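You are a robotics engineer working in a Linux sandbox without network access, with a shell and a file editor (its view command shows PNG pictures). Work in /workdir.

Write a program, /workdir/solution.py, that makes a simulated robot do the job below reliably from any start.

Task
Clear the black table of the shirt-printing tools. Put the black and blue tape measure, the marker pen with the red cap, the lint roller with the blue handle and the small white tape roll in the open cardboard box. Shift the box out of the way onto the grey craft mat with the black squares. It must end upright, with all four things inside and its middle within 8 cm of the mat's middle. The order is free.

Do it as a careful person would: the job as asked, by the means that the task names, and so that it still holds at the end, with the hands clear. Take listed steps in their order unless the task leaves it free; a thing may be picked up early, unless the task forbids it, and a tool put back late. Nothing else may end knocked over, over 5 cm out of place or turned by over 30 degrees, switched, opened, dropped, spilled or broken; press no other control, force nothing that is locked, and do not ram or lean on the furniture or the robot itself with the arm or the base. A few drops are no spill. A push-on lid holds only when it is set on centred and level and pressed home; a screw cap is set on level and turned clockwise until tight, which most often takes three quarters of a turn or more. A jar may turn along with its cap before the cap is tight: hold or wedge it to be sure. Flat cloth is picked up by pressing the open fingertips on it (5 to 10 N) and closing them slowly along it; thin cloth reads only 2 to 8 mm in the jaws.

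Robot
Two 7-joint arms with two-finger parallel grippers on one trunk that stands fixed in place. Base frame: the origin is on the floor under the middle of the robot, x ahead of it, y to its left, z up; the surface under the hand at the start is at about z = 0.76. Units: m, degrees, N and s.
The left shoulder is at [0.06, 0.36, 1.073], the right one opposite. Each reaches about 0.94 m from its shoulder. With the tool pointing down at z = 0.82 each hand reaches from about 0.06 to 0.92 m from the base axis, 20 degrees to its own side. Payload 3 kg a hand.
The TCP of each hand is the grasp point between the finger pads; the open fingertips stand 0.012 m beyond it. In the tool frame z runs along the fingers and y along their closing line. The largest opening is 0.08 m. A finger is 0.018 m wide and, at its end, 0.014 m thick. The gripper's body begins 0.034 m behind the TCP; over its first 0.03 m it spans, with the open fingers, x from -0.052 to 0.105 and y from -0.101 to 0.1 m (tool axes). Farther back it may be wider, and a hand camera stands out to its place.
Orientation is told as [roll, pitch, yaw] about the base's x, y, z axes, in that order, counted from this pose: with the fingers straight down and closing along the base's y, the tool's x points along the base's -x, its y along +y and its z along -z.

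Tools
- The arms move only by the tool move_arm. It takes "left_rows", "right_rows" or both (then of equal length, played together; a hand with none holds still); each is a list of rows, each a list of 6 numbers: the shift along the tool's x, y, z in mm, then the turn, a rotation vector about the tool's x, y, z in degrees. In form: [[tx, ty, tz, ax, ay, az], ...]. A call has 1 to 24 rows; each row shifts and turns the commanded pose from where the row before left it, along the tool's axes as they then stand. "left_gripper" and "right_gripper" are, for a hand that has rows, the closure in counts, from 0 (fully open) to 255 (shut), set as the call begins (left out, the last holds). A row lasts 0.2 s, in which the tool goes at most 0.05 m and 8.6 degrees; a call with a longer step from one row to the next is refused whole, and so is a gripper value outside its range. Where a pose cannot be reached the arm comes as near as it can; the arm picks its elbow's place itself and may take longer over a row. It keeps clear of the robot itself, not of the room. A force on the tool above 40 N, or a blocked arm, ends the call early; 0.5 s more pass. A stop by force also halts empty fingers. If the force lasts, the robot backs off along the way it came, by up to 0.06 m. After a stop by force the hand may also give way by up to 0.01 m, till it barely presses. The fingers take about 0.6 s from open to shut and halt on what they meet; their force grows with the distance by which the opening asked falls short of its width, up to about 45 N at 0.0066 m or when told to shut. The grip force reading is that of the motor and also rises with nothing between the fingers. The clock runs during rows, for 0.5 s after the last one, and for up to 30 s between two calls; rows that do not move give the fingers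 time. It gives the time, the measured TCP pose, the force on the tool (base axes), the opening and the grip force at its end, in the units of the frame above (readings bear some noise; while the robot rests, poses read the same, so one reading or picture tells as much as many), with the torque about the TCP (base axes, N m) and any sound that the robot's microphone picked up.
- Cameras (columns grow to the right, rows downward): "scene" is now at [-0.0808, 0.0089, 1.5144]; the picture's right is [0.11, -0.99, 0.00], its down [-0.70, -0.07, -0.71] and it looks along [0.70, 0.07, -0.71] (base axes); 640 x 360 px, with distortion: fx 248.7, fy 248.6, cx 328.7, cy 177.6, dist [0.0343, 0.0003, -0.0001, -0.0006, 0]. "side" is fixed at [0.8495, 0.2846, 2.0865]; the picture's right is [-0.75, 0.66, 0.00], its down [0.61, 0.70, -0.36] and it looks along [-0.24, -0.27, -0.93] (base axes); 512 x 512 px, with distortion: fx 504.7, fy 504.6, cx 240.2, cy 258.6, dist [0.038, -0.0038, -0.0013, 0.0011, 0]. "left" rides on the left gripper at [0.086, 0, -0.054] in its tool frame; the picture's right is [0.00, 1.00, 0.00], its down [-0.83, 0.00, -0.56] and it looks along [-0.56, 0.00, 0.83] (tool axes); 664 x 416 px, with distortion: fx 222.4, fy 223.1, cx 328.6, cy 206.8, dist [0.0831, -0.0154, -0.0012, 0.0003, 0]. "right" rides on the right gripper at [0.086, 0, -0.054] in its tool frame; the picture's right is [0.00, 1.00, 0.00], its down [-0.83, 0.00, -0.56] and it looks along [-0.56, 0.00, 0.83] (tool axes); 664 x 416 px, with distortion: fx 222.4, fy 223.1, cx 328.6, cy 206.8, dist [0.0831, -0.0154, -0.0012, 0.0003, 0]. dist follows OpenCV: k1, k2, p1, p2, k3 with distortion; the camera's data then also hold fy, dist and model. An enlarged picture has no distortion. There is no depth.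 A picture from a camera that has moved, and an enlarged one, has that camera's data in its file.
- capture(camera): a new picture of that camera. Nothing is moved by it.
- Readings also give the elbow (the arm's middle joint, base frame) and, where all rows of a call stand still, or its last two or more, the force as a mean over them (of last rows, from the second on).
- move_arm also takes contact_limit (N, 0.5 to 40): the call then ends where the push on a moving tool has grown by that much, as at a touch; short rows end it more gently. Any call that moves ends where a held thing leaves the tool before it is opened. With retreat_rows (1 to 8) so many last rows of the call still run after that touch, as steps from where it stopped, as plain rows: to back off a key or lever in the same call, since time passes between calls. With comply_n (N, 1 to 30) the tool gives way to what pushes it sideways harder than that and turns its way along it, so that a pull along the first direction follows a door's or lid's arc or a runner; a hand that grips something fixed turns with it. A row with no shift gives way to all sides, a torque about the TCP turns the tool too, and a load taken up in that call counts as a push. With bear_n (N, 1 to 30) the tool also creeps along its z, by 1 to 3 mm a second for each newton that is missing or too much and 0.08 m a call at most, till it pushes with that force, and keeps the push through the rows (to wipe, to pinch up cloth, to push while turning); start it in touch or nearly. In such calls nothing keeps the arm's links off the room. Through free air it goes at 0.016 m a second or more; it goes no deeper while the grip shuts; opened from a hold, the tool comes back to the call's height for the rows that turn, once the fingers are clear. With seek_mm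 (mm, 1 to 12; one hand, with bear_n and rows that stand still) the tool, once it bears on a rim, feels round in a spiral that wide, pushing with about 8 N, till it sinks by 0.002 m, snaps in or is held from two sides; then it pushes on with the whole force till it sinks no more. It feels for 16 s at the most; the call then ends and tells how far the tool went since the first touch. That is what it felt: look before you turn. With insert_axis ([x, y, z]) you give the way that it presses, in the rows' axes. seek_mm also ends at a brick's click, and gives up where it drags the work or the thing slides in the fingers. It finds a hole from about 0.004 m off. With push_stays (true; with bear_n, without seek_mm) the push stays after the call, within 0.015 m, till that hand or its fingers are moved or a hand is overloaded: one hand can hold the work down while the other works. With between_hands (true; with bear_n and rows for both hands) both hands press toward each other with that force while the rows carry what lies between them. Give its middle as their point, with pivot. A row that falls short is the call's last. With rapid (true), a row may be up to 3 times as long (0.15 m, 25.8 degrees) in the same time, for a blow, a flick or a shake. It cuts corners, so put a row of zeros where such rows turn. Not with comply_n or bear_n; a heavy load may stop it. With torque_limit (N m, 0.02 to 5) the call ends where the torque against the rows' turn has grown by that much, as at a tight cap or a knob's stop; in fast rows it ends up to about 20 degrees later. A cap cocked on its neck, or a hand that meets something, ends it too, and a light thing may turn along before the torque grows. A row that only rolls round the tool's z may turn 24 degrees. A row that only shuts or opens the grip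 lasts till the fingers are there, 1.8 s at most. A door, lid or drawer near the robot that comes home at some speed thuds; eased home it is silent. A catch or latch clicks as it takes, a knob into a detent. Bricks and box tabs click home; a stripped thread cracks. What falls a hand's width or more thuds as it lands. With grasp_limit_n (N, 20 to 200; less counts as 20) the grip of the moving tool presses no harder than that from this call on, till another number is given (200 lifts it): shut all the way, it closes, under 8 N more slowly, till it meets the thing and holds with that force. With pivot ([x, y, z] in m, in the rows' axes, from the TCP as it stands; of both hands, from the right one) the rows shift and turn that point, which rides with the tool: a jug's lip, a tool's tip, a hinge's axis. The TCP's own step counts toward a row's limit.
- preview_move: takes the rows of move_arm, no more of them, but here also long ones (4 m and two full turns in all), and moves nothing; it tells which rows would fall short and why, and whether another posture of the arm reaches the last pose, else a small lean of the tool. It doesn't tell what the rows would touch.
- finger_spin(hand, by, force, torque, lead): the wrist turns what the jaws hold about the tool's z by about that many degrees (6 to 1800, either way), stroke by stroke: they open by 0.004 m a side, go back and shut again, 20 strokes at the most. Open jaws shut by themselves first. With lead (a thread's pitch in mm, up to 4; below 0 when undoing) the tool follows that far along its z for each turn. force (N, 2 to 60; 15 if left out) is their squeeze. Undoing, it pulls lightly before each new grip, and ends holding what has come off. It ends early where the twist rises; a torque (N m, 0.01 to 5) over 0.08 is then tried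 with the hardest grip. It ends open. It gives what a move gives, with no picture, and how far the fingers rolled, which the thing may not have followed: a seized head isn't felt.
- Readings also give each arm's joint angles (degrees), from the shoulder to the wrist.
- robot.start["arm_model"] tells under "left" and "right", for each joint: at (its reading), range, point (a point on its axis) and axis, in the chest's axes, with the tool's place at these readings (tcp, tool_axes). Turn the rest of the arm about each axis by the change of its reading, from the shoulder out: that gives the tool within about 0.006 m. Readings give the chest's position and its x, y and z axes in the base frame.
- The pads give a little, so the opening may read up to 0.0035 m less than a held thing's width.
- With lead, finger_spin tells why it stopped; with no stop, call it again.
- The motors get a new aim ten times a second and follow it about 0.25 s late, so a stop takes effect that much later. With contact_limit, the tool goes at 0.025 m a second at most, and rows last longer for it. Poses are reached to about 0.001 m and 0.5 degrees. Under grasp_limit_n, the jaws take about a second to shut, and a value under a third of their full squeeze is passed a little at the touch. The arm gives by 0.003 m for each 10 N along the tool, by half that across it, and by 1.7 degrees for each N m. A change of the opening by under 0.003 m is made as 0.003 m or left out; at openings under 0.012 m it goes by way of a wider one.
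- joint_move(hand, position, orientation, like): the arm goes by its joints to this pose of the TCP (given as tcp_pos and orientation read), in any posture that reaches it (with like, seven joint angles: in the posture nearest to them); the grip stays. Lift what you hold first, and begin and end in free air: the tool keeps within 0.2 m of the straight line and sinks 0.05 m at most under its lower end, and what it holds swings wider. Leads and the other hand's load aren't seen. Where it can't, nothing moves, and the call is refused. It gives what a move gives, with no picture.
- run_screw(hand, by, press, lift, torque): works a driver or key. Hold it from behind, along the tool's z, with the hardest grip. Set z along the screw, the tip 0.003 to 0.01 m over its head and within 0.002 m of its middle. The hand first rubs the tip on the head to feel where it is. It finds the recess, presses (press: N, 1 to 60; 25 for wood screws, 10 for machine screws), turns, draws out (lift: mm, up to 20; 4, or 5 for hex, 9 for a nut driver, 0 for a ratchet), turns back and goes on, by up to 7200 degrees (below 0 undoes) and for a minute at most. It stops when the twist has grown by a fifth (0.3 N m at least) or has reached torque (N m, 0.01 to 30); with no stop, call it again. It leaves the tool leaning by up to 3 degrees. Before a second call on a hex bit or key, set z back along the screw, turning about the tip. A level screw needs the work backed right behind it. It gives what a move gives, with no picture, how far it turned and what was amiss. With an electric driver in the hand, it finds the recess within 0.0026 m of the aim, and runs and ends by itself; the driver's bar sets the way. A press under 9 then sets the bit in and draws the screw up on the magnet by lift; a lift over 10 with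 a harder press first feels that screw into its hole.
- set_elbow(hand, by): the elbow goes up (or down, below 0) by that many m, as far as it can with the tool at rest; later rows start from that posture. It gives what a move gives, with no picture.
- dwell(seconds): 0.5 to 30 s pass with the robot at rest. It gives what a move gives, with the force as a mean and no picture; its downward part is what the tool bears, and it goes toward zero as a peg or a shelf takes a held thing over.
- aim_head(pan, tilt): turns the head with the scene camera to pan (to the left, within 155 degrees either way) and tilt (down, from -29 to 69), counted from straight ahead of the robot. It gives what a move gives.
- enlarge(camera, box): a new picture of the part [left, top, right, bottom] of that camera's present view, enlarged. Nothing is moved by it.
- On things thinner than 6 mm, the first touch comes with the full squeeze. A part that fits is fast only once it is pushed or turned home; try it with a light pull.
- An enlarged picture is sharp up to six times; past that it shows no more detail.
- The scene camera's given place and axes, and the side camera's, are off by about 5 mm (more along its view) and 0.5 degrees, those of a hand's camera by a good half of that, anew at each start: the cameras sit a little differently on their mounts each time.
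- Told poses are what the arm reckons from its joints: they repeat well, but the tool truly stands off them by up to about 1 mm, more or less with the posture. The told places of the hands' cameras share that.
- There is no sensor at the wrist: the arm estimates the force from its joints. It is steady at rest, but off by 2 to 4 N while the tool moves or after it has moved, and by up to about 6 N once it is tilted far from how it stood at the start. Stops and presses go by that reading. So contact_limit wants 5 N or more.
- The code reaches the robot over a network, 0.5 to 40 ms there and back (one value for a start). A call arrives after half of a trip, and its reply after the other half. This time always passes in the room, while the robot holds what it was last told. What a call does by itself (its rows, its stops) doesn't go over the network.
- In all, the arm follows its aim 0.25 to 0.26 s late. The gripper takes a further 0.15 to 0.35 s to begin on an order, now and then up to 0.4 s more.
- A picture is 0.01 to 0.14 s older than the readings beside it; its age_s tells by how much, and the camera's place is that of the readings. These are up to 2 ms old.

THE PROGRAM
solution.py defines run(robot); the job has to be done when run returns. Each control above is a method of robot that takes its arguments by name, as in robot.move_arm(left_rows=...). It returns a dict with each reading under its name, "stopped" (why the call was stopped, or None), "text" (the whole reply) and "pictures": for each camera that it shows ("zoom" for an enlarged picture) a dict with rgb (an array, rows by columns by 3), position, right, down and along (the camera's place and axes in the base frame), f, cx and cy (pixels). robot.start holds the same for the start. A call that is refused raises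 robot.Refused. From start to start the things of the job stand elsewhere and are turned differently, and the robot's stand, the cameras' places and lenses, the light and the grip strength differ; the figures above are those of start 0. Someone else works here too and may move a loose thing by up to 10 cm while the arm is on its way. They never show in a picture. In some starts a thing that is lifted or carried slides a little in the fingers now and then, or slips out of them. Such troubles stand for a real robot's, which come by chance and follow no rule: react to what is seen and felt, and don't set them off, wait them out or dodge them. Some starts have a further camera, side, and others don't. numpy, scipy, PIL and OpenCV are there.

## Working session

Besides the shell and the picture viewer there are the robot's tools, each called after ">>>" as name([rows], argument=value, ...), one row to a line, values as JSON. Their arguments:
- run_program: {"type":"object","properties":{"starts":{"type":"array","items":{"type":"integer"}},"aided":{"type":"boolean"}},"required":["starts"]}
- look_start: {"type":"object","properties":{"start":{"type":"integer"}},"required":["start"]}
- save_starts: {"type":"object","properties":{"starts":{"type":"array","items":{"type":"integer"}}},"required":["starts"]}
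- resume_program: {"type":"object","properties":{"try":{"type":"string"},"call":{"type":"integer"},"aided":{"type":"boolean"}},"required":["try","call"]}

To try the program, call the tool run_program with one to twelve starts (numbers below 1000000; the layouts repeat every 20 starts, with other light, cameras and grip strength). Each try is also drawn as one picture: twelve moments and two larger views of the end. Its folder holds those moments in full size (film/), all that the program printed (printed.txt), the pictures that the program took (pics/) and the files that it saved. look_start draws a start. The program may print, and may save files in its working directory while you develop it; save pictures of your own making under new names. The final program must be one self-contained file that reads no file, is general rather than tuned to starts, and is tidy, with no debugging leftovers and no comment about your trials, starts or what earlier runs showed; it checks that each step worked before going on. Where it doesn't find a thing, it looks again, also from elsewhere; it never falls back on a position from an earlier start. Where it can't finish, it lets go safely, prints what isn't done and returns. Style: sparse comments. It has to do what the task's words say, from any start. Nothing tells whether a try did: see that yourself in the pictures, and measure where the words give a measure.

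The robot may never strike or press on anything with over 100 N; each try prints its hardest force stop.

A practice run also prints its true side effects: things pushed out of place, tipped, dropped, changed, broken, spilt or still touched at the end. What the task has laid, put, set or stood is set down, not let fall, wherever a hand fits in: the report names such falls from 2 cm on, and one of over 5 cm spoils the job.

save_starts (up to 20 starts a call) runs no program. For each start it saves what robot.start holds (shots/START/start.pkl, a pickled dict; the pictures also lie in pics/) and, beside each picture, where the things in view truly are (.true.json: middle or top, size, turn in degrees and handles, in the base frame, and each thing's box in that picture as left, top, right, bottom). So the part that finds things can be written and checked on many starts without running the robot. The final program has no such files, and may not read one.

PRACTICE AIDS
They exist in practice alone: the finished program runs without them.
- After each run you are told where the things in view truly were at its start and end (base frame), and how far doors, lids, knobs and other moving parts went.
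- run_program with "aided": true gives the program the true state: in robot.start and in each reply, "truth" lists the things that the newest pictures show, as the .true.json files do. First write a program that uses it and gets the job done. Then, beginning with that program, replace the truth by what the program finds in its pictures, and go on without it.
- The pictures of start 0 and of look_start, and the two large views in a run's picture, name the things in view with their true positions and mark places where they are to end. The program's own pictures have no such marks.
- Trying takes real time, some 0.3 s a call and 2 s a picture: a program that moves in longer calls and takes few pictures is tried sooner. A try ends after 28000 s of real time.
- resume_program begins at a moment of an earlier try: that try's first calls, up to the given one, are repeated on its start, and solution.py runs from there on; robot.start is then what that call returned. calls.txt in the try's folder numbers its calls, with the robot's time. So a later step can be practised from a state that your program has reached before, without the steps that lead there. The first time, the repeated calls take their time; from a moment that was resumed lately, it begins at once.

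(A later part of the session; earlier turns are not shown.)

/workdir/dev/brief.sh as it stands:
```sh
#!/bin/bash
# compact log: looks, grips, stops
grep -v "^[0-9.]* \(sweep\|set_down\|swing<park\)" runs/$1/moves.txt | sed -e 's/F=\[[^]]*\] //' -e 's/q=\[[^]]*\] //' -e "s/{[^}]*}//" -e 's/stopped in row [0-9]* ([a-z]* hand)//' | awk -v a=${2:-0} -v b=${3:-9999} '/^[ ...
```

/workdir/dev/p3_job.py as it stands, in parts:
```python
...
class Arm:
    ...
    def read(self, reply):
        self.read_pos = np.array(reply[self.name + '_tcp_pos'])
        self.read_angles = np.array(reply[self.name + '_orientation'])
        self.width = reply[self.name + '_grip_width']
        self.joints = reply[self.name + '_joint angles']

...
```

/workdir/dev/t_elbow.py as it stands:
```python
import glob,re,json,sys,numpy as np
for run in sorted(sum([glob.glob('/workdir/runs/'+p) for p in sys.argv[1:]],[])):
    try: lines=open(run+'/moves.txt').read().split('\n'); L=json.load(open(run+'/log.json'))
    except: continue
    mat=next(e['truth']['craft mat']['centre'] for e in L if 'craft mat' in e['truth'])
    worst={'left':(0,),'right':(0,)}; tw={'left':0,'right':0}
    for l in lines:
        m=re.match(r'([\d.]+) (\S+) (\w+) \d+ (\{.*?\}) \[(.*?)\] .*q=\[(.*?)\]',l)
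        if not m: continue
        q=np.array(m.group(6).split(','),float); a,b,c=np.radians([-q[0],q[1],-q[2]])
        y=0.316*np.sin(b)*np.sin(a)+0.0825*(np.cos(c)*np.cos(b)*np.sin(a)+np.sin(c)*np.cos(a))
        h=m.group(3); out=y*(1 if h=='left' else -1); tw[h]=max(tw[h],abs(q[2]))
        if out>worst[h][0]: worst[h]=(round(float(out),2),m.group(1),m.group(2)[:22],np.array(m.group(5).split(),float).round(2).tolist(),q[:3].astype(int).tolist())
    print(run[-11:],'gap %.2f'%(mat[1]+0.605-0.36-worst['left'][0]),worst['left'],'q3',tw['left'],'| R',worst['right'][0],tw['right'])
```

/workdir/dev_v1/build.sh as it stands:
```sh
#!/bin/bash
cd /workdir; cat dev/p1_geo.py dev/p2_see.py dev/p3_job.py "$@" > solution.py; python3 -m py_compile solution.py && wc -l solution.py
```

>>> run_program(starts=[64,70,72,73,74,75,76,77], aided=true)

```text
start 64: the program ran to its end; ended at 729 s after 343 calls; force stops 0; side effects: tape measure was dropped, not set down; lint roller was dropped, not set down; tape measure was let fall 24 cm into its place; lint roller was let fall 26 cm into its place; picture: runs/022_start64/film.png
truly, at the start (base frame, m): tape measure middle [0.392, -0.193, 0.793], turned 16.0 degrees; open cardboard box middle [0.487, 0.008, 0.84], turned -90.0 degrees; marker pen middle [0.356, 0.187, 0.769], turned -40.0 degrees; lint roller middle [0.267, -0.05, 0.786], turned -90.0 degrees; white tape roll middle [0.446, 0.298, 0.769], turned -152.0 degrees; craft mat middle [0.89, 0.04, 0.761], turned -90.0 degrees; flower transfer middle [0.57, 0.37, 0.76], its own corners [[0.515, 0.414, 0.76], [0.526, 0.315, 0.76], [0.625, 0.325, 0.76], [0.615, 0.425, 0.76]], 100% lying open; wave transfer middle [0.565, 0.245, 0.76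], its own corners [[0.52, 0.299, 0.76], [0.511, 0.199, 0.76], [0.61, 0.191, 0.76], [0.619, 0.29, 0.76]], 100% lying open
truly, at the end (base frame, m): tape measure middle [0.926, -0.003, 0.801], turned 124.0 degrees; open cardboard box middle [0.878, 0.05, 0.842], turned -90.0 degrees; marker pen middle [0.964, 0.01, 0.776], turned 91.0 degrees; lint roller middle [0.819, 0.051, 0.794], turned -90.0 degrees; white tape roll middle [0.923, 0.146, 0.777], turned -131.0 degrees; craft mat middle [0.89, 0.04, 0.761], turned -90.0 degrees; blank fabric patch middle [0.4, 0.47, 0.761], its own corners [[0.357, 0.512, 0.761], [0.363, 0.422, 0.761], [0.443, 0.428, 0.761], [0.437, 0.518, 0.761]], 100% lying open; flower transfer middle [0.57, 0.37, 0.76], its own corners [[0.515, 0.414, 0.76], [0.526, 0.315, 0.76], [0.625, 0.325, 0.76], [0.615, 0.425, 0.76]], 100% lying open
truly, parts that move: sticky roll turns from 0 (shut) to 360 (open) degrees: 0 at the start, 0 to 112.7 on the way, 111.2 at the end; heat press handle turns from 0 (shut) to 76 (open) degrees: -0 at the start, -0 to -0 on the way, -0 at the end
drop white  [0.64 0.02 0.99]
drop marker [0.53 0.07 1.05]
151.5 pick<load_next marker pen [0.4386 0.1135 0.843 ] 0.0 the held thing left the tool 
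172.4 pick<load_next marker pen [0.438  0.112  0.8425] 0.0 the held thing left the tool 
193.5 pick<load_next marker pen [0.4373 0.1089 1.0057] 0.0 the held thing left the tool 
drop lint r [0.67 0.02 1.07]
drop tape m [ 0.61 -0.01  1.06]

start 70: the program ran to its end; ended at 807 s after 383 calls; force stops 0; side effects: lint roller on the floor; picture: runs/022_start70/film.png
truly, at the start (base frame, m): tape measure middle [0.361, -0.338, 0.793], turned -72.0 degrees; open cardboard box middle [0.537, 0.108, 0.84], turned -90.0 degrees; marker pen middle [0.292, 0.492, 0.769], turned 81.0 degrees; lint roller middle [0.318, 0.05, 0.786], turned -90.0 degrees; white tape roll middle [0.432, 0.265, 0.769], turned 35.0 degrees; craft mat middle [0.94, 0.14, 0.761], turned -90.0 degrees
truly, at the end (base frame, m): tape measure middle [0.885, 0.138, 0.801], turned 1.0 degrees; open cardboard box middle [0.917, 0.153, 0.842], turned -90.0 degrees; marker pen middle [0.937, 0.079, 0.776], turned 0.0 degrees; lint roller middle [0.126, 0.3, 0.026], turned -61.0 degrees; white tape roll middle [0.968, 0.248, 0.777], turned 59.0 degrees; craft mat middle [0.94, 0.14, 0.761], turned -90.0 degrees; blank fabric patch middle [0.45, 0.57, 0.761], its own corners [[0.407, 0.612, 0.761], [0.413, 0.522, 0.761], [0.493, 0.528, 0.761], [0.487, 0.618, 0.761]], 100% lying open
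truly, parts that move: sticky roll turns from 0 (shut) to 360 (open) degrees: 0 at the start, -11.6 to 0.1 on the way, -11.6 at the end
look 0 find_mat<<module> BOX 0.59 [66.4  0. ]
81.1 pick<load_next white tape roll [0.4344 0.2643 1.0107] 0.0 the held thing left the tool 
drop marker [0.56 0.43 1.04]
look 18 stow<load_next BOX 0.16 [226.7 642. ]
drop lint r [0.32 0.04 1.01]
drop lint r [ 0.54 -0.04  1.05]
Not done: the lint roller is not in the box

start 72: the program ran to its end; ended at 396 s after 215 calls; force stops 0; side effects: none; picture: runs/022_start72/film.png
truly, at the start (base frame, m): tape measure middle [0.403, -0.149, 0.793], turned -125.0 degrees; open cardboard box middle [0.495, 0.111, 0.85], turned -90.0 degrees; marker pen middle [0.323, 0.246, 0.769], turned 39.0 degrees; lint roller middle [0.268, 0.05, 0.786], turned -90.0 degrees; white tape roll middle [0.39, 0.113, 0.769], turned -25.0 degrees; craft mat middle [0.89, 0.14, 0.761], turned -90.0 degrees
truly, at the end (base frame, m): tape measure middle [0.862, 0.146, 0.819], turned 15.0 degrees; open cardboard box middle [0.891, 0.143, 0.842], turned -90.0 degrees; marker pen middle [0.88, 0.175, 0.776], turned -150.0 degrees; lint roller middle [0.899, 0.111, 0.798], turned -140.0 degrees; white tape roll middle [0.91, 0.144, 0.777], turned -36.0 degrees; craft mat middle [0.89, 0.14, 0.761], turned -90.0 degrees; blank fabric patch middle [0.4, 0.57, 0.761], its own corners [[0.357, 0.612, 0.761], [0.363, 0.522, 0.761], [0.443, 0.528, 0.761], [0.437, 0.618, 0.761]], 100% lying open; flower transfer middle [0.57, 0.47, 0.76], its own corners [[0.515, 0.514, 0.76], [0.526, 0.415, 0.76], [0.625, 0.425, 0.76], [0.615, 0.525, 0.76]], 100% lying open; wave transfer middle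 [0.565, 0.345, 0.76], its own corners [[0.52, 0.399, 0.76], [0.511, 0.299, 0.76], [0.611, 0.291, 0.76], [0.619, 0.39, 0.76]], 100% lying open
truly, parts that move: sticky roll turns from 0 (shut) to 360 (open) degrees: 0 at the start, -4.1 to 33.4 on the way, 33.4 at the end
84.4 lower_into_box<set_down white tape roll [0.6439 0.0171 0.955 ] 0.0 the held thing left the tool 
drop white  [0.64 0.02 1.01]
drop marker [0.46 0.23 1.03]
drop tape m [ 0.4  -0.15  1.01]
261.9 pick<load_next tape measure [ 0.3972 -0.1527  0.9042] 0.0 the held thing left the tool 
282.1 pick<load_next tape measure [ 0.3869 -0.1661  0.8933] 0.0 the held thing left the tool

start 73: the program ran to its end; ended at 453 s after 251 calls; force stops 0; side effects: tape roll white was dropped, not set down; white tape roll was let fall 21 cm into its place; picture: runs/022_start73/film.png
truly, at the start (base frame, m): tape measure middle [0.318, -0.208, 0.793], turned 44.0 degrees; open cardboard box middle [0.487, 0.008, 0.84], turned -90.0 degrees; marker pen middle [0.375, 0.367, 0.769], turned 174.0 degrees; lint roller middle [0.267, -0.05, 0.786], turned -90.0 degrees; white tape roll middle [0.28, 0.127, 0.769], turned 125.0 degrees; craft mat middle [0.89, 0.04, 0.761], turned -90.0 degrees
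truly, at the end (base frame, m): tape measure middle [0.855, 0.06, 0.819], turned -149.0 degrees; open cardboard box middle [0.876, 0.037, 0.842], turned -90.0 degrees; marker pen middle [0.865, 0.071, 0.777], turned 29.0 degrees; lint roller middle [0.878, 0.012, 0.8], turned -133.0 degrees; white tape roll middle [0.892, 0.036, 0.777], turned 149.0 degrees; craft mat middle [0.89, 0.04, 0.761], turned -90.0 degrees; blank fabric patch middle [0.4, 0.47, 0.761], its own corners [[0.357, 0.512, 0.761], [0.363, 0.422, 0.761], [0.443, 0.428, 0.761], [0.437, 0.518, 0.761]], 100% lying open; flower transfer middle [0.57, 0.37, 0.76], its own corners [[0.515, 0.414, 0.76], [0.526, 0.315, 0.76], [0.625, 0.325, 0.76], [0.615, 0.425, 0.76]], 100% lying open
truly, parts that move: sticky roll turns from 0 (shut) to 360 (open) degrees: 0 at the start, -2.2 to 1.2 on the way, -0.1 at the end
look 6 take_box<bring_box BOX 1.0 [31.1 12.7]
drop white  [0.63 0.02 0.99]
drop marker [0.52 0.23 1.04]
270.9 pick<load_next tape measure [ 0.3347 -0.1915  0.9425] 0.0 the held thing left the tool 
294.4 swing<stow tape measure [ 0.4022 -0.1487  1.025 ] 0.0 the held thing left the tool 
312.9 pick<load_next tape measure [ 0.3793 -0.2306  1.0097] 0.0 the held thing left the tool 
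332.9 swing<stow tape measure [ 0.4416 -0.2229  1.0243] 0.0 the held thing left the tool 
421.2 swing<look_over None [0.7817 0.0421 1.0261] 0.0798  ['left hand out of reach, approached as far as the arm can: row 3 (row 3: the arm is stretched; short by 0.004 m and 3.0 degrees)']

start 74: the program ran to its end; ended at 475 s after 252 calls; force stops 0; side effects: tape roll white was dropped, not set down; white tape roll was let fall 26 cm into its place; picture: runs/022_start74/film.png
truly, at the start (base frame, m): tape measure middle [0.446, -0.116, 0.793], turned 126.0 degrees; open cardboard box middle [0.538, 0.109, 0.85], turned -90.0 degrees; marker pen middle [0.453, 0.198, 0.769], turned -124.0 degrees; lint roller middle [0.318, 0.05, 0.786], turned -90.0 degrees; white tape roll middle [0.351, 0.273, 0.769], turned 25.0 degrees; craft mat middle [0.94, 0.14, 0.761], turned -90.0 degrees
truly, at the end (base frame, m): tape measure middle [0.899, 0.211, 0.784], turned -139.0 degrees; open cardboard box middle [0.909, 0.142, 0.842], turned -89.0 degrees; lint roller middle [0.907, 0.127, 0.794], turned -50.0 degrees; white tape roll middle [0.949, 0.157, 0.777], turned 10.0 degrees; craft mat middle [0.94, 0.14, 0.761], turned -90.0 degrees; blank fabric patch middle [0.45, 0.57, 0.761], its own corners [[0.407, 0.612, 0.761], [0.413, 0.522, 0.761], [0.493, 0.528, 0.761], [0.487, 0.618, 0.761]], 100% lying open
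truly, parts that move: sticky roll turns from 0 (shut) to 360 (open) degrees: 0 at the start, -3.5 to 58.5 on the way, 56 at the end
look 0 find_mat<<module> BOX 0.58 [65.8  3.3]
look 4 take_box<bring_box BOX 0.94 [ -1.  -21.7]
35.9 take_box<bring_box None [0.4417 0.1058 0.9012] 0.0698 the force on the tool change 
drop white  [0.69 0.02 0.99]
drop marker [0.53 0.14 1.03]
164.8 swing<stow marker pen [0.6525 0.0134 1.0565] 0.0 the held thing left the tool 
184.6 pick<load_next lint roller [0.3172 0.0451 0.943 ] 0.0 the held thing left the tool 
drop lint r [0.32 0.08 1.01]
look 27 stow<load_next BOX 0.96 [ -8.6 -11.5]
251.9 swing<stow lint roller [0.4164 0.0276 1.0282] 0.0 the held thing left the tool 
325.7 pick<load_next tape measure [ 0.4397 -0.109   0.9325] 0.0 the held thing left the tool 
352.4 pick<load_next tape measure [ 0.4546 -0.108   0.9444] 0.0 the held thing left the tool

start 75: the program ran to its end; ended at 398 s after 207 calls; force stops 0; side effects: lint roller was dropped, not set down; lint roller was let fall 27 cm into its place; picture: runs/022_start75/film.png
truly, at the start (base frame, m): tape measure middle [0.353, -0.244, 0.793], turned -64.0 degrees; open cardboard box middle [0.54, 0.163, 0.849], turned -90.0 degrees; marker pen middle [0.405, 0.334, 0.769], turned -54.0 degrees; lint roller middle [0.318, 0.1, 0.786], turned -90.0 degrees; white tape roll middle [0.429, 0.53, 0.769], turned 9.0 degrees; craft mat middle [0.94, 0.19, 0.761], turned -90.0 degrees
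truly, at the end (base frame, m): tape measure middle [0.892, 0.176, 0.801], turned -1.0 degrees; open cardboard box middle [0.922, 0.191, 0.842], turned -90.0 degrees; marker pen middle [0.941, 0.112, 0.776], turned -1.0 degrees; lint roller middle [0.949, 0.213, 0.794], turned -65.0 degrees; white tape roll middle [0.973, 0.283, 0.777], turned 49.0 degrees; craft mat middle [0.94, 0.19, 0.761], turned -90.0 degrees; blank fabric patch middle [0.45, 0.62, 0.761], its own corners [[0.407, 0.662, 0.761], [0.413, 0.572, 0.761], [0.493, 0.578, 0.761], [0.487, 0.668, 0.761]], 100% lying open
truly, parts that move: sticky roll turns from 0 (shut) to 360 (open) degrees: 0 at the start, 0 to 225.9 on the way, 225.3 at the end
drop white  [0.68 0.2  1.05]
drop marker [0.67 0.08 1.06]
drop lint r [0.32 0.09 1.01]
drop lint r [0.68 0.01 1.07]

start 76: the program ran to its end; ended at 346 s after 177 calls; force stops 0; side effects: tape measure was dropped, not set down; tape roll white was dropped, not set down; tape measure was let fall 25 cm into its place; white tape roll was let fall 22 cm into its place; picture: runs/022_start76/film.png
truly, at the start (base frame, m): tape measure middle [0.304, -0.371, 0.793], turned 43.0 degrees; open cardboard box middle [0.486, 0.103, 0.85], turned -90.0 degrees; marker pen middle [0.384, 0.406, 0.769], turned -72.0 degrees; lint roller middle [0.268, 0.05, 0.786], turned -90.0 degrees; white tape roll middle [0.422, 0.23, 0.769], turned -31.0 degrees; craft mat middle [0.89, 0.14, 0.761], turned -90.0 degrees
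truly, at the end (base frame, m): tape measure middle [0.943, 0.076, 0.793], turned 27.0 degrees; open cardboard box middle [0.887, 0.138, 0.842], turned -90.0 degrees; marker pen middle [0.861, 0.11, 0.777], turned -35.0 degrees; lint roller middle [0.874, 0.164, 0.796], turned 51.0 degrees; craft mat middle [0.89, 0.14, 0.761], turned -90.0 degrees; blank fabric patch middle [0.4, 0.57, 0.761], its own corners [[0.357, 0.612, 0.761], [0.363, 0.522, 0.761], [0.443, 0.528, 0.761], [0.437, 0.618, 0.761]], 100% lying open; flower transfer middle [0.57, 0.47, 0.76], its own corners [[0.515, 0.514, 0.76], [0.526, 0.415, 0.76], [0.625, 0.425, 0.76], [0.615, 0.525, 0.76]], 100% lying open; wave transfer middle [0.565, 0.345, 0.76], its own corners [[0.52, 0.399, 0.76], [0.511, 0.299, 0.76], [0.611, 0.291, 0.76], [0.619, 0.39, 0.76]], 100% lying open
truly, parts that move: sticky roll turns from 0 (shut) to 360 (open) degrees: 0 at the start, -30.7 to 5.7 on the way, -30.6 at the end; heat press handle turns from 0 (shut) to 76 (open) degrees: -0 at the start, -0 to -0 on the way, -0 at the end
drop white  [0.64 0.02 0.99]
drop marker [0.58 0.16 1.05]
drop tape m [ 0.39 -0.29  1.01]
drop tape m [0.65 0.02 1.07]

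start 77: the program ran to its end; ended at 399 s after 208 calls; force stops 0; side effects: lint roller was dropped, not set down; lint roller was let fall 26 cm into its place; picture: runs/022_start77/film.png
truly, at the start (base frame, m): tape measure middle [0.393, -0.202, 0.793], turned 141.0 degrees; open cardboard box middle [0.484, 0.011, 0.849], turned -91.0 degrees; marker pen middle [0.354, 0.141, 0.77], turned 2.0 degrees; lint roller middle [0.267, -0.05, 0.786], turned -90.0 degrees; white tape roll middle [0.369, 0.313, 0.769], turned 169.0 degrees; craft mat middle [0.89, 0.04, 0.761], turned -90.0 degrees; wave transfer middle [0.565, 0.245, 0.76], its own corners [[0.52, 0.299, 0.76], [0.511, 0.199, 0.76], [0.61, 0.191, 0.76], [0.619, 0.29, 0.76]], 100% lying open; flower transfer middle [0.57, 0.37, 0.76], its own corners [[0.515, 0.414, 0.76], [0.526, 0.315, 0.76], [0.625, 0.325, 0.76], [0.615, 0.425, 0.76]], 100% lying open
truly, at the end (base frame, m): tape measure middle [0.847, 0.068, 0.801], turned 30.0 degrees; open cardboard box middle [0.877, 0.047, 0.842], turned -90.0 degrees; marker pen middle [0.852, 0.113, 0.776], turned -148.0 degrees; lint roller middle [0.875, 0.026, 0.794], turned -129.0 degrees; white tape roll middle [0.944, -0.01, 0.777], turned -164.0 degrees; craft mat middle [0.89, 0.04, 0.761], turned -90.0 degrees; blank fabric patch middle [0.4, 0.47, 0.761], its own corners [[0.357, 0.512, 0.761], [0.363, 0.422, 0.761], [0.443, 0.428, 0.761], [0.437, 0.518, 0.761]], 100% lying open; flower transfer middle [0.57, 0.37, 0.76], its own corners [[0.515, 0.414, 0.76], [0.526, 0.315, 0.76], [0.625, 0.325, 0.76], [0.615, 0.425, 0.76]], 100% lying open
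truly, parts that move: sticky roll turns from 0 (shut) to 360 (open) degrees: 0 at the start, 0 to 46.5 on the way, 30.1 at the end
look 0 find_mat<<module> BOX 0.26 [159.2 435.8]
91.5 pick<load_next white tape roll [0.3764 0.3085 0.8607] 0.0 the held thing left the tool 
look 14 stow<load_next BOX 0.83 [19.  2.]
113.7 pick<load_next white tape roll [0.3834 0.293  0.929 ] 0.0 the held thing left the tool 
look 17 stow<load_next BOX 0.75 [23.2  2. ]
163.6 lower_into_box<set_down white tape roll [0.6355 0.0179 0.9485] 0.0 the held thing left the tool 
drop lint r [0.62 0.02 1.07]
drop tape m [ 0.42 -0.17  1.02]
```

```bash
cd /workdir; python3 - <<'EOF'
import glob,re,numpy as np
n=0
for run in sorted(glob.glob('/workdir/runs/0[12][0-9]_*')):
    try: lines=open(run+'/moves.txt').read().split('\n')
    except: continue
    w0=None
    for l in lines:
        m=re.match(r'([\d.]+) (\S+) (\w+) \d+ (\{.*?\}) \[(.*?)\] .*w=([\d.]+)',l)
        if not m: continue
        w=float(m.group(6))
        if m.group(2).startswith(('grip<pick','send<grip')) and '255' in m.group(4) and w>0.012 and float(m.group(5).split()[2])<0.83: w0=w; h=m.group(3); n+=1; continue
        if w0 and m.group(3)==h:
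            if 'gripper' in m.group(4) or w<0.004: w0=None
            elif abs(w-w0)>0.002: print(run[-11:],m.group(1),m.group(2),w0,w,'left' if 'left the tool' in l else ''); w0=w
print(n)
EOF
grep -h posture runs/022_*/moves.txt | wc -l; grep -h posture runs/022_*/moves.txt | shuf -n 8 --random-source=dev/p1_geo.py; python3 dev/t_elbow.py '022_*'; bash dev/brief.sh 022_start64 0 9999 | grep -v "swing\|white  \|box [01]" | awk '/look/{printf "%s ",$3; next}{print ""; print}' | sed -n '/DROP lint/,$p' | cut -c1-420 | head -40
```

```text
/011_start1 201.8 pick<load_next 0.0319 0.0161 left
/011_start6 75.1 pick<load_next 0.0484 0.0094 left
014_start23 77.8 lower_into_box<set_down 0.0488 0.0389 left
014_start28 189.9 pick<load_next 0.0505 0.0219 left
014_start31 259.8 pick<load_next 0.0718 0.0495 left
015_start20 229.7 swing<lay 0.0491 0.0182 left
017_start46 516.7 swing<stow 0.0508 0.0136 left
017_start47 112.9 lower_into_box<set_down 0.0495 0.0396 left
017_start47 190.6 swing<stow 0.0512 0.0053 left
402
31
   posture left True [4, 43, 39, 63, -35, 72, -139] -> [25, 37, 4, 64, -10, 67, -149] load None
   posture left True [21, 63, 14, 26, -15, 92, -81] -> [-4, -47, -6, 149, -4, 78, -7] load None
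   posture right True [-6, -33, 38, 152, 18, 68, -28] -> [22, -27, 11, 153, 3, 65, -14] load None
   posture right True [1, 22, 40, 94, -15, 68, -136] -> [32, 18, 3, 94, -1, 68, -144] load None
   posture left True [12, 19, 32, 96, -23, 59, -128] -> [40, 16, 0, 96, -11, 57, -135] load None
   posture left True [26, -24, -35, 140, -18, 48, -172] -> [3, -20, -13, 140, -4, 46, -183] load None
   posture right True [-10, 10, 45, 112, -7, 62, 36] -> [29, 7, 5, 112, 1, 62, 30] load None
   posture left True [2, -32, -38, 152, -15, 69, 58] -> [-25, -26, -12, 152, -2, 67, 46] load marker pen
022_start64 gap 0.21 (0.08, '424.9', 'swing<look_over', [0.53, 0.44, 1.1], [27, -25, -36]) q3 42.0 | R 0.14 38.0
022_start70 gap 0.30 (0.08, '535.1', 'swing<look_over', [0.53, 0.45, 1.1], [28, -25, -37]) q3 46.0 | R 0.15 47.0
022_start72 gap 0.35 (0.04, '169.1', 'swing<pick', [0.27, 0.04, 1.01], [54, -25, 4]) q3 26.0 | R 0.14 35.0
022_start73 gap 0.26 (0.03, '99.6', 'swing<pick', [0.29, 0.11, 1.01], [34, -29, 13]) q3 31.0 | R 0.15 46.0
022_start74 gap 0.35 (0.04, '78.6', 'pick<load_next', [0.37, 0.26, 1.01], [22, -33, -4]) q3 32.0 | R 0.21 38.0
022_start75 gap 0.36 (0.07, '81.0', 'pick<load_next', [0.43, 0.53, 0.78], [-22, 18, -2]) q3 53.0 | R 0.14 22.0
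022_start76 gap 0.33 (0.06, '219.0', 'swing<park', [0.36, 0.42, 1.14], [11, -50, -17]) q3 21.0 | R 0.12 40.0
022_start77 gap 0.23 (0.06, '135.7', 'pick<load_next', [0.38, 0.3, 1.01], [20, -38, -9]) q3 24.0 | R 0.18 40.0
DROP lint roller
stow<load_next look_over<search look_over<search adjust_camera<pick adjust_camera<pick sight_grasp<pick 
309.4 pick<load_next right 5  [ 0.3773 -0.1933  0.8748] [0.3, 0.0, 16.3] w=0.062  
sight_grasp<pick 
311.2 pick<load_next right 1  [ 0.3777 -0.1949  0.8749] [0.3, -0.1, 15.5] w=0.062  

314.5 pick<load_next right 14  [ 0.3771 -0.1944  0.8045] [0.2, -0.1, 15.5] w=0.062  

316.4 grip<pick right 1  [ 0.377  -0.1945  0.8045] [0.2, -0.1, 15.5] w=0.032  

318.7 pick<load_next right 9  [ 0.3773 -0.1953  1.01  ] [0.0, 0.1, 15.5] w=0.032  

DROP tape measure
stow<load_next look_over<search 
   posture left True [0, 21, 37, 91, 2, 91, 37] -> [24, 18, 8, 90, 11, 93, 31] load None
look_over<search look_over<search look_over<search look_over<search 
   posture left True [4, 39, 35, 68, -30, 68, -140] -> [26, 34, 1, 70, -8, 64, -150] load None
look_over<search look_over<search look_over<search look_over<search look_over<search look_over<search 
   posture left True [27, -25, -36, 140, -18, 48, -172] -> [4, -21, -14, 140, -5, 46, -182] load None
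look_over<search look_over<search look_over<search look_over<search 
474.6 take_box<bring_box left 2  [0.5752 0.0212 0.9486] [-0.1, 0.2, -88.5] w=0.0696  
take_box<bring_box 
478.4 take_box<bring_box left 15  [0.575  0.0222 0.8915] [-0.1, 0.1, -88.5] w=0.0696  

479.9 grip<take_box left 1  [0.5751 0.0221 0.8917] [-0.3, 0.1, -88.6] w=0.016  

481.4 carry_box<bring_box left 4  [0.5746 0.0226 0.9276] [-0.2, 0.1, -88.5] w=0.016  

482.6 carry_box<bring_box left 3  [ 0.5402 -0.0064  0.9276] [-0.2, 0.0, -90.1] w=0.016  

483.7 carry_box<bring_box left 3  [ 0.5098 -0.0373  0.9275] [-0.2, 0.0, -90.1] w=0.016  

484.8 carry_box<bring_box left 3  [ 0.4793 -0.0686  0.9276] [-0.1, 0.0, -90.1] w=0.016  

486.0 carry_box<bring_box left 3  [ 0.4482 -0.0991  0.9272] [-0.2, 0.0, -90.1] w=0.016  

488.9 carry_box<bring_box left 12  [ 0.4476 -0.0995  0.8923] [-0.2, 0.0, -90.1] w=0.016  

490.5 grip<bring_box left 1  [ 0.4478 -0.1     0.8922] [-0.1, 0.0, -90.1] w=0.07  
```

```bash
cd /workdir; cat dev/build.sh; wc -l dev/p*.py
```

```text
#!/bin/bash
cd /workdir
if [ $# -eq 0 ]; then cat dev/p1_geo.py dev/p2_see.py dev/p3_job.py | grep -v SCORES > solution.py
else cat dev/p1_geo.py dev/p2_see.py dev/p3_job.py "$@" > solution.py; fi
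python3 -m py_compile solution.py && wc -l solution.py && md5sum solution.py
  191 dev/p1_geo.py
  367 dev/p2_see.py
  632 dev/p3_job.py
    3 dev/png.py
 1193 total
```

```bash
cd /workdir; cat dev/p1_geo.py
```

```text
"""Packs four tools into the cardboard box and shifts the box onto the craft mat.

The empty box is first lifted off whatever it rests on and set down where the hands
reach into it. It is loaded there and then carried to the middle of the mat.
"""
import collections
import itertools

import cv2
import numpy as np
from scipy.optimize import least_squares, minimize
from scipy.spatial.transform import Rotation

TABLE = 0.76
BOX_HEIGHT = 0.16
RIM = TABLE + BOX_HEIGHT
FLOOR = TABLE + 0.007
# Half sizes, across and along the box.
BOX_INNER = np.array([0.091, 0.121])
BOX_WALL = np.array([0.095, 0.125])
BOX_RIM = np.array([0.0985, 0.128])
BOX_FLAPS = np.array([0.117, 0.146])
MAT_HALF = np.array([0.232, 0.311])

TOOL_DOWN = np.diag([-1.0, 1.0, -1.0])
FULL_OPENING = 0.08
TRAVEL_Z = 1.01
BOX_VIEW_Z = 1.07

RING, MARKER, ROLLER, MEASURE = 'white tape roll', 'marker pen', 'lint roller', 'tape measure'
ORDER = [RING, MARKER, ROLLER, MEASURE]
CORNERS = np.array([[1, 1], [-1, 1], [-1, -1], [1, -1]])


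class GiveUp(Exception):
    pass


def rotation(roll=0.0, pitch=0.0, yaw=0.0):
    return Rotation.from_euler('xyz', [roll, pitch, yaw], degrees=True).as_matrix()


def wrap(angle, period=360.0):
    return (angle + period / 2) % period - period / 2


def heading(vector):
    return float(np.degrees(np.arctan2(vector[1], vector[0])))


def at_height(point, z):
    return np.array([point[0], point[1], z])


def flat_distance(a, b):
    return float(np.hypot(a[0] - b[0], a[1] - b[1]))


class Pose:
    def __init__(self, position, axes):
        self.p, self.R = np.array(position, float), axes

    @classmethod
    def level(cls, position, yaw):
        return cls(position, rotation(yaw=yaw))

    @property
    def yaw(self):
        return heading(self.R[:, 0])

    @property
    def tilt(self):
        return float(np.degrees(np.arccos(min(self.R[2, 2], 1))))

    def apply(self, points):
        return np.asarray(points) @ self.R.T + self.p

    def inverse(self):
        return Pose(-self.R.T @ self.p, self.R.T)

    def __matmul__(self, other):
        return Pose(self.apply(other.p), self.R @ other.R)

    def backed_to(self, z):
        """This pose, shifted along its own upright axis to that height."""
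        return Pose(self.p + self.R[:, 2] * (z - self.p[2]) / self.R[2, 2], self.R)


# ---------------------------------------------------------------- room for the hand

# Spheres (x, y, z, radius) that fill each thing.
SPHERES = {
    RING: np.array([[0.016 * np.cos(a), 0.016 * np.sin(a), 0, 0.009] for a in np.arange(10) * np.pi / 5]),
    MARKER: np.array([[x, 0, 0, 0.009] for x in np.linspace(-0.059, 0.059, 11)]),
    ROLLER: np.array([[x, 0, 0, 0.026] for x in np.linspace(0.03, 0.082, 5)]
                     + [[x, y, 0, 0.003] for x in (0.009, 0.105) for y in (-0.023, 0.023)]
                     + [[x, 0, 0, 0.013] for x in np.linspace(-0.085, 0.0, 7)] + [[-0.099, 0, 0, 0.0105]]),
    MEASURE: np.array([[x, 0, z, 0.016] for x in (-0.02, 0, 0.02) for z in (-0.0175, 0, 0.0175)]),
}


def columns(name, pose, side=1):
    """Upright columns (x, y, z, radius) round a thing; z is their top, or with side -1 their foot."""
    radii = SPHERES[name][:, 3]
    return np.column_stack([pose.apply(SPHERES[name][:, :3]) + np.outer(side * radii, [0, 0, 1]), radii])


def hand_columns(opening):
    """Columns (x, y, foot, radius) of the upright hand about its TCP; the camera is towards -x."""
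    body = [[0, y, 0.034, 0.021] for y in np.linspace(-0.08, 0.08, 11)]
    body += [[0.011 * sx, 0.096 * sy, 0.034, 0.006] for sx, sy in CORNERS]
    block = [[0.047, y, 0.036, 0.006] for y in (-0.01, 0.01)] + [[0.033, 0, 0.036, 0.017]]
    camera = [[-0.102, y, 0.045, 0.006] for y in (-0.007, 0.007)] + [[-0.086, 0, 0.034, 0.016], [-0.05, 0, 0.06, 0.015]]
    wrist = [[0, 0, 0.1, 0.045], [0, 0.06, 0.1, 0.035]]
    fingers = [[0, s * (opening / 2 + out), foot, radius] for s in (-1, 1)
               for out, foot, radius in ((0.006, -0.012, 0.0095), (0.015, 0.008, 0.012))]
    return np.array(body + block + camera + wrist + fingers)


def outline(half, z, count):
    corners = CORNERS * half
    sides = [np.linspace(a, b, count, endpoint=False) for a, b in zip(corners, np.roll(corners, 1, 0))]
    return np.column_stack([np.vstack(sides), np.full(4 * count, z)])


def box_columns(box):
    """Columns along the walls and the flaps that hang outside them."""
    points = np.vstack([outline(BOX_WALL, BOX_HEIGHT, 24), outline(BOX_FLAPS - 0.006, BOX_HEIGHT - 0.04, 24)])
    return np.column_stack([box.apply(points), np.full(len(points), 0.007)])


def gaps(moving, frame, obstacles):
    """The level and the upright gap between each column lowered to this frame and each standing one."""
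    fixed, feet = np.vstack(obstacles), frame.apply(moving[:, :3])
    beside = np.hypot(feet[:, :1] - fixed[:, 0], feet[:, 1:2] - fixed[:, 1]) - moving[:, 3:] - fixed[:, 3]
    return beside, feet[:, 2:] - fixed[:, 2]


def clearance(moving, frame, obstacles):
    """The least gap to the standing columns; below 0 they overlap."""
    return float(np.maximum(*gaps(moving, frame, obstacles)).min()) if obstacles else np.inf


def propped_height(moving, frame, obstacles):
    """How far above this frame the standing columns stop the lowered ones."""
    if not obstacles:
        return 0.0
    beside, above = gaps(moving, frame, obstacles)
    return float(np.max(-above[beside < 0], initial=0))


def gap_beside_box(middle, obstacles):
    """The least gap between standing columns and the walls of a box that stands square at this place."""
    if not obstacles:
        return np.inf
    fixed = np.vstack(obstacles)
    return float(((np.abs(fixed[:, :2] - middle) - BOX_WALL).max(1) - fixed[:, 3]).min())


class Room:
    """Where in the box the TCP may be, for these columns turned by this angle."""

    def __init__(self, moving, angle):
        xy = moving[:, :2] @ rotation(yaw=angle)[:2, :2].T
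        low = -BOX_INNER - (xy - moving[:, 3:]).min(0)
        high = BOX_INNER - (xy + moving[:, 3:]).max(0)
        self.middle, self.play = (low + high) / 2, (high - low) / 2

    def spot(self, share):
        return self.middle + np.array(share) * np.maximum(self.play - 0.002, 0)


Hold = collections.namedtuple('Hold', 'yaw ahead up width cost')
Grasp = collections.namedtuple('Grasp', 'arm frame angles width opening gap cost')
Place = collections.namedtuple('Place', 'angle yaw room spot usual')


def holds(name, pose):
    """Ways to take a thing as it lies, such that it then fits into the box with the hand."""
    flips = (0, 180)
    if name == MARKER:
        return [Hold(pose.yaw + flip, ahead, 0.007, 0.017, abs(ahead - 0.015))
                for flip in flips for ahead in (0.015, 0.005, 0.03, 0.045)]
    if name == ROLLER:
        return [Hold(pose.yaw, 0.012, 0, 0.052, 0), Hold(pose.yaw + 180, -0.012, 0, 0.052, 0.03)]
    if name == RING:
        return [Hold(yaw, 0, 0.007, 0.05, 0) for yaw in range(-180, 180, 15)]
    if abs(pose.R[2, 1]) < 0.7:
        return [Hold(heading(pose.R[:, 1]) + 90 + flip, ahead, 0.012, 0.032, abs(ahead + 0.01))
                for flip in flips for ahead in (-0.01, 0.0)]
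    return [Hold(heading(pose.R[:, 2]) + turn, 0, 0.003, 0.067, 0) for turn in (0, 90, 180, 270)]
```

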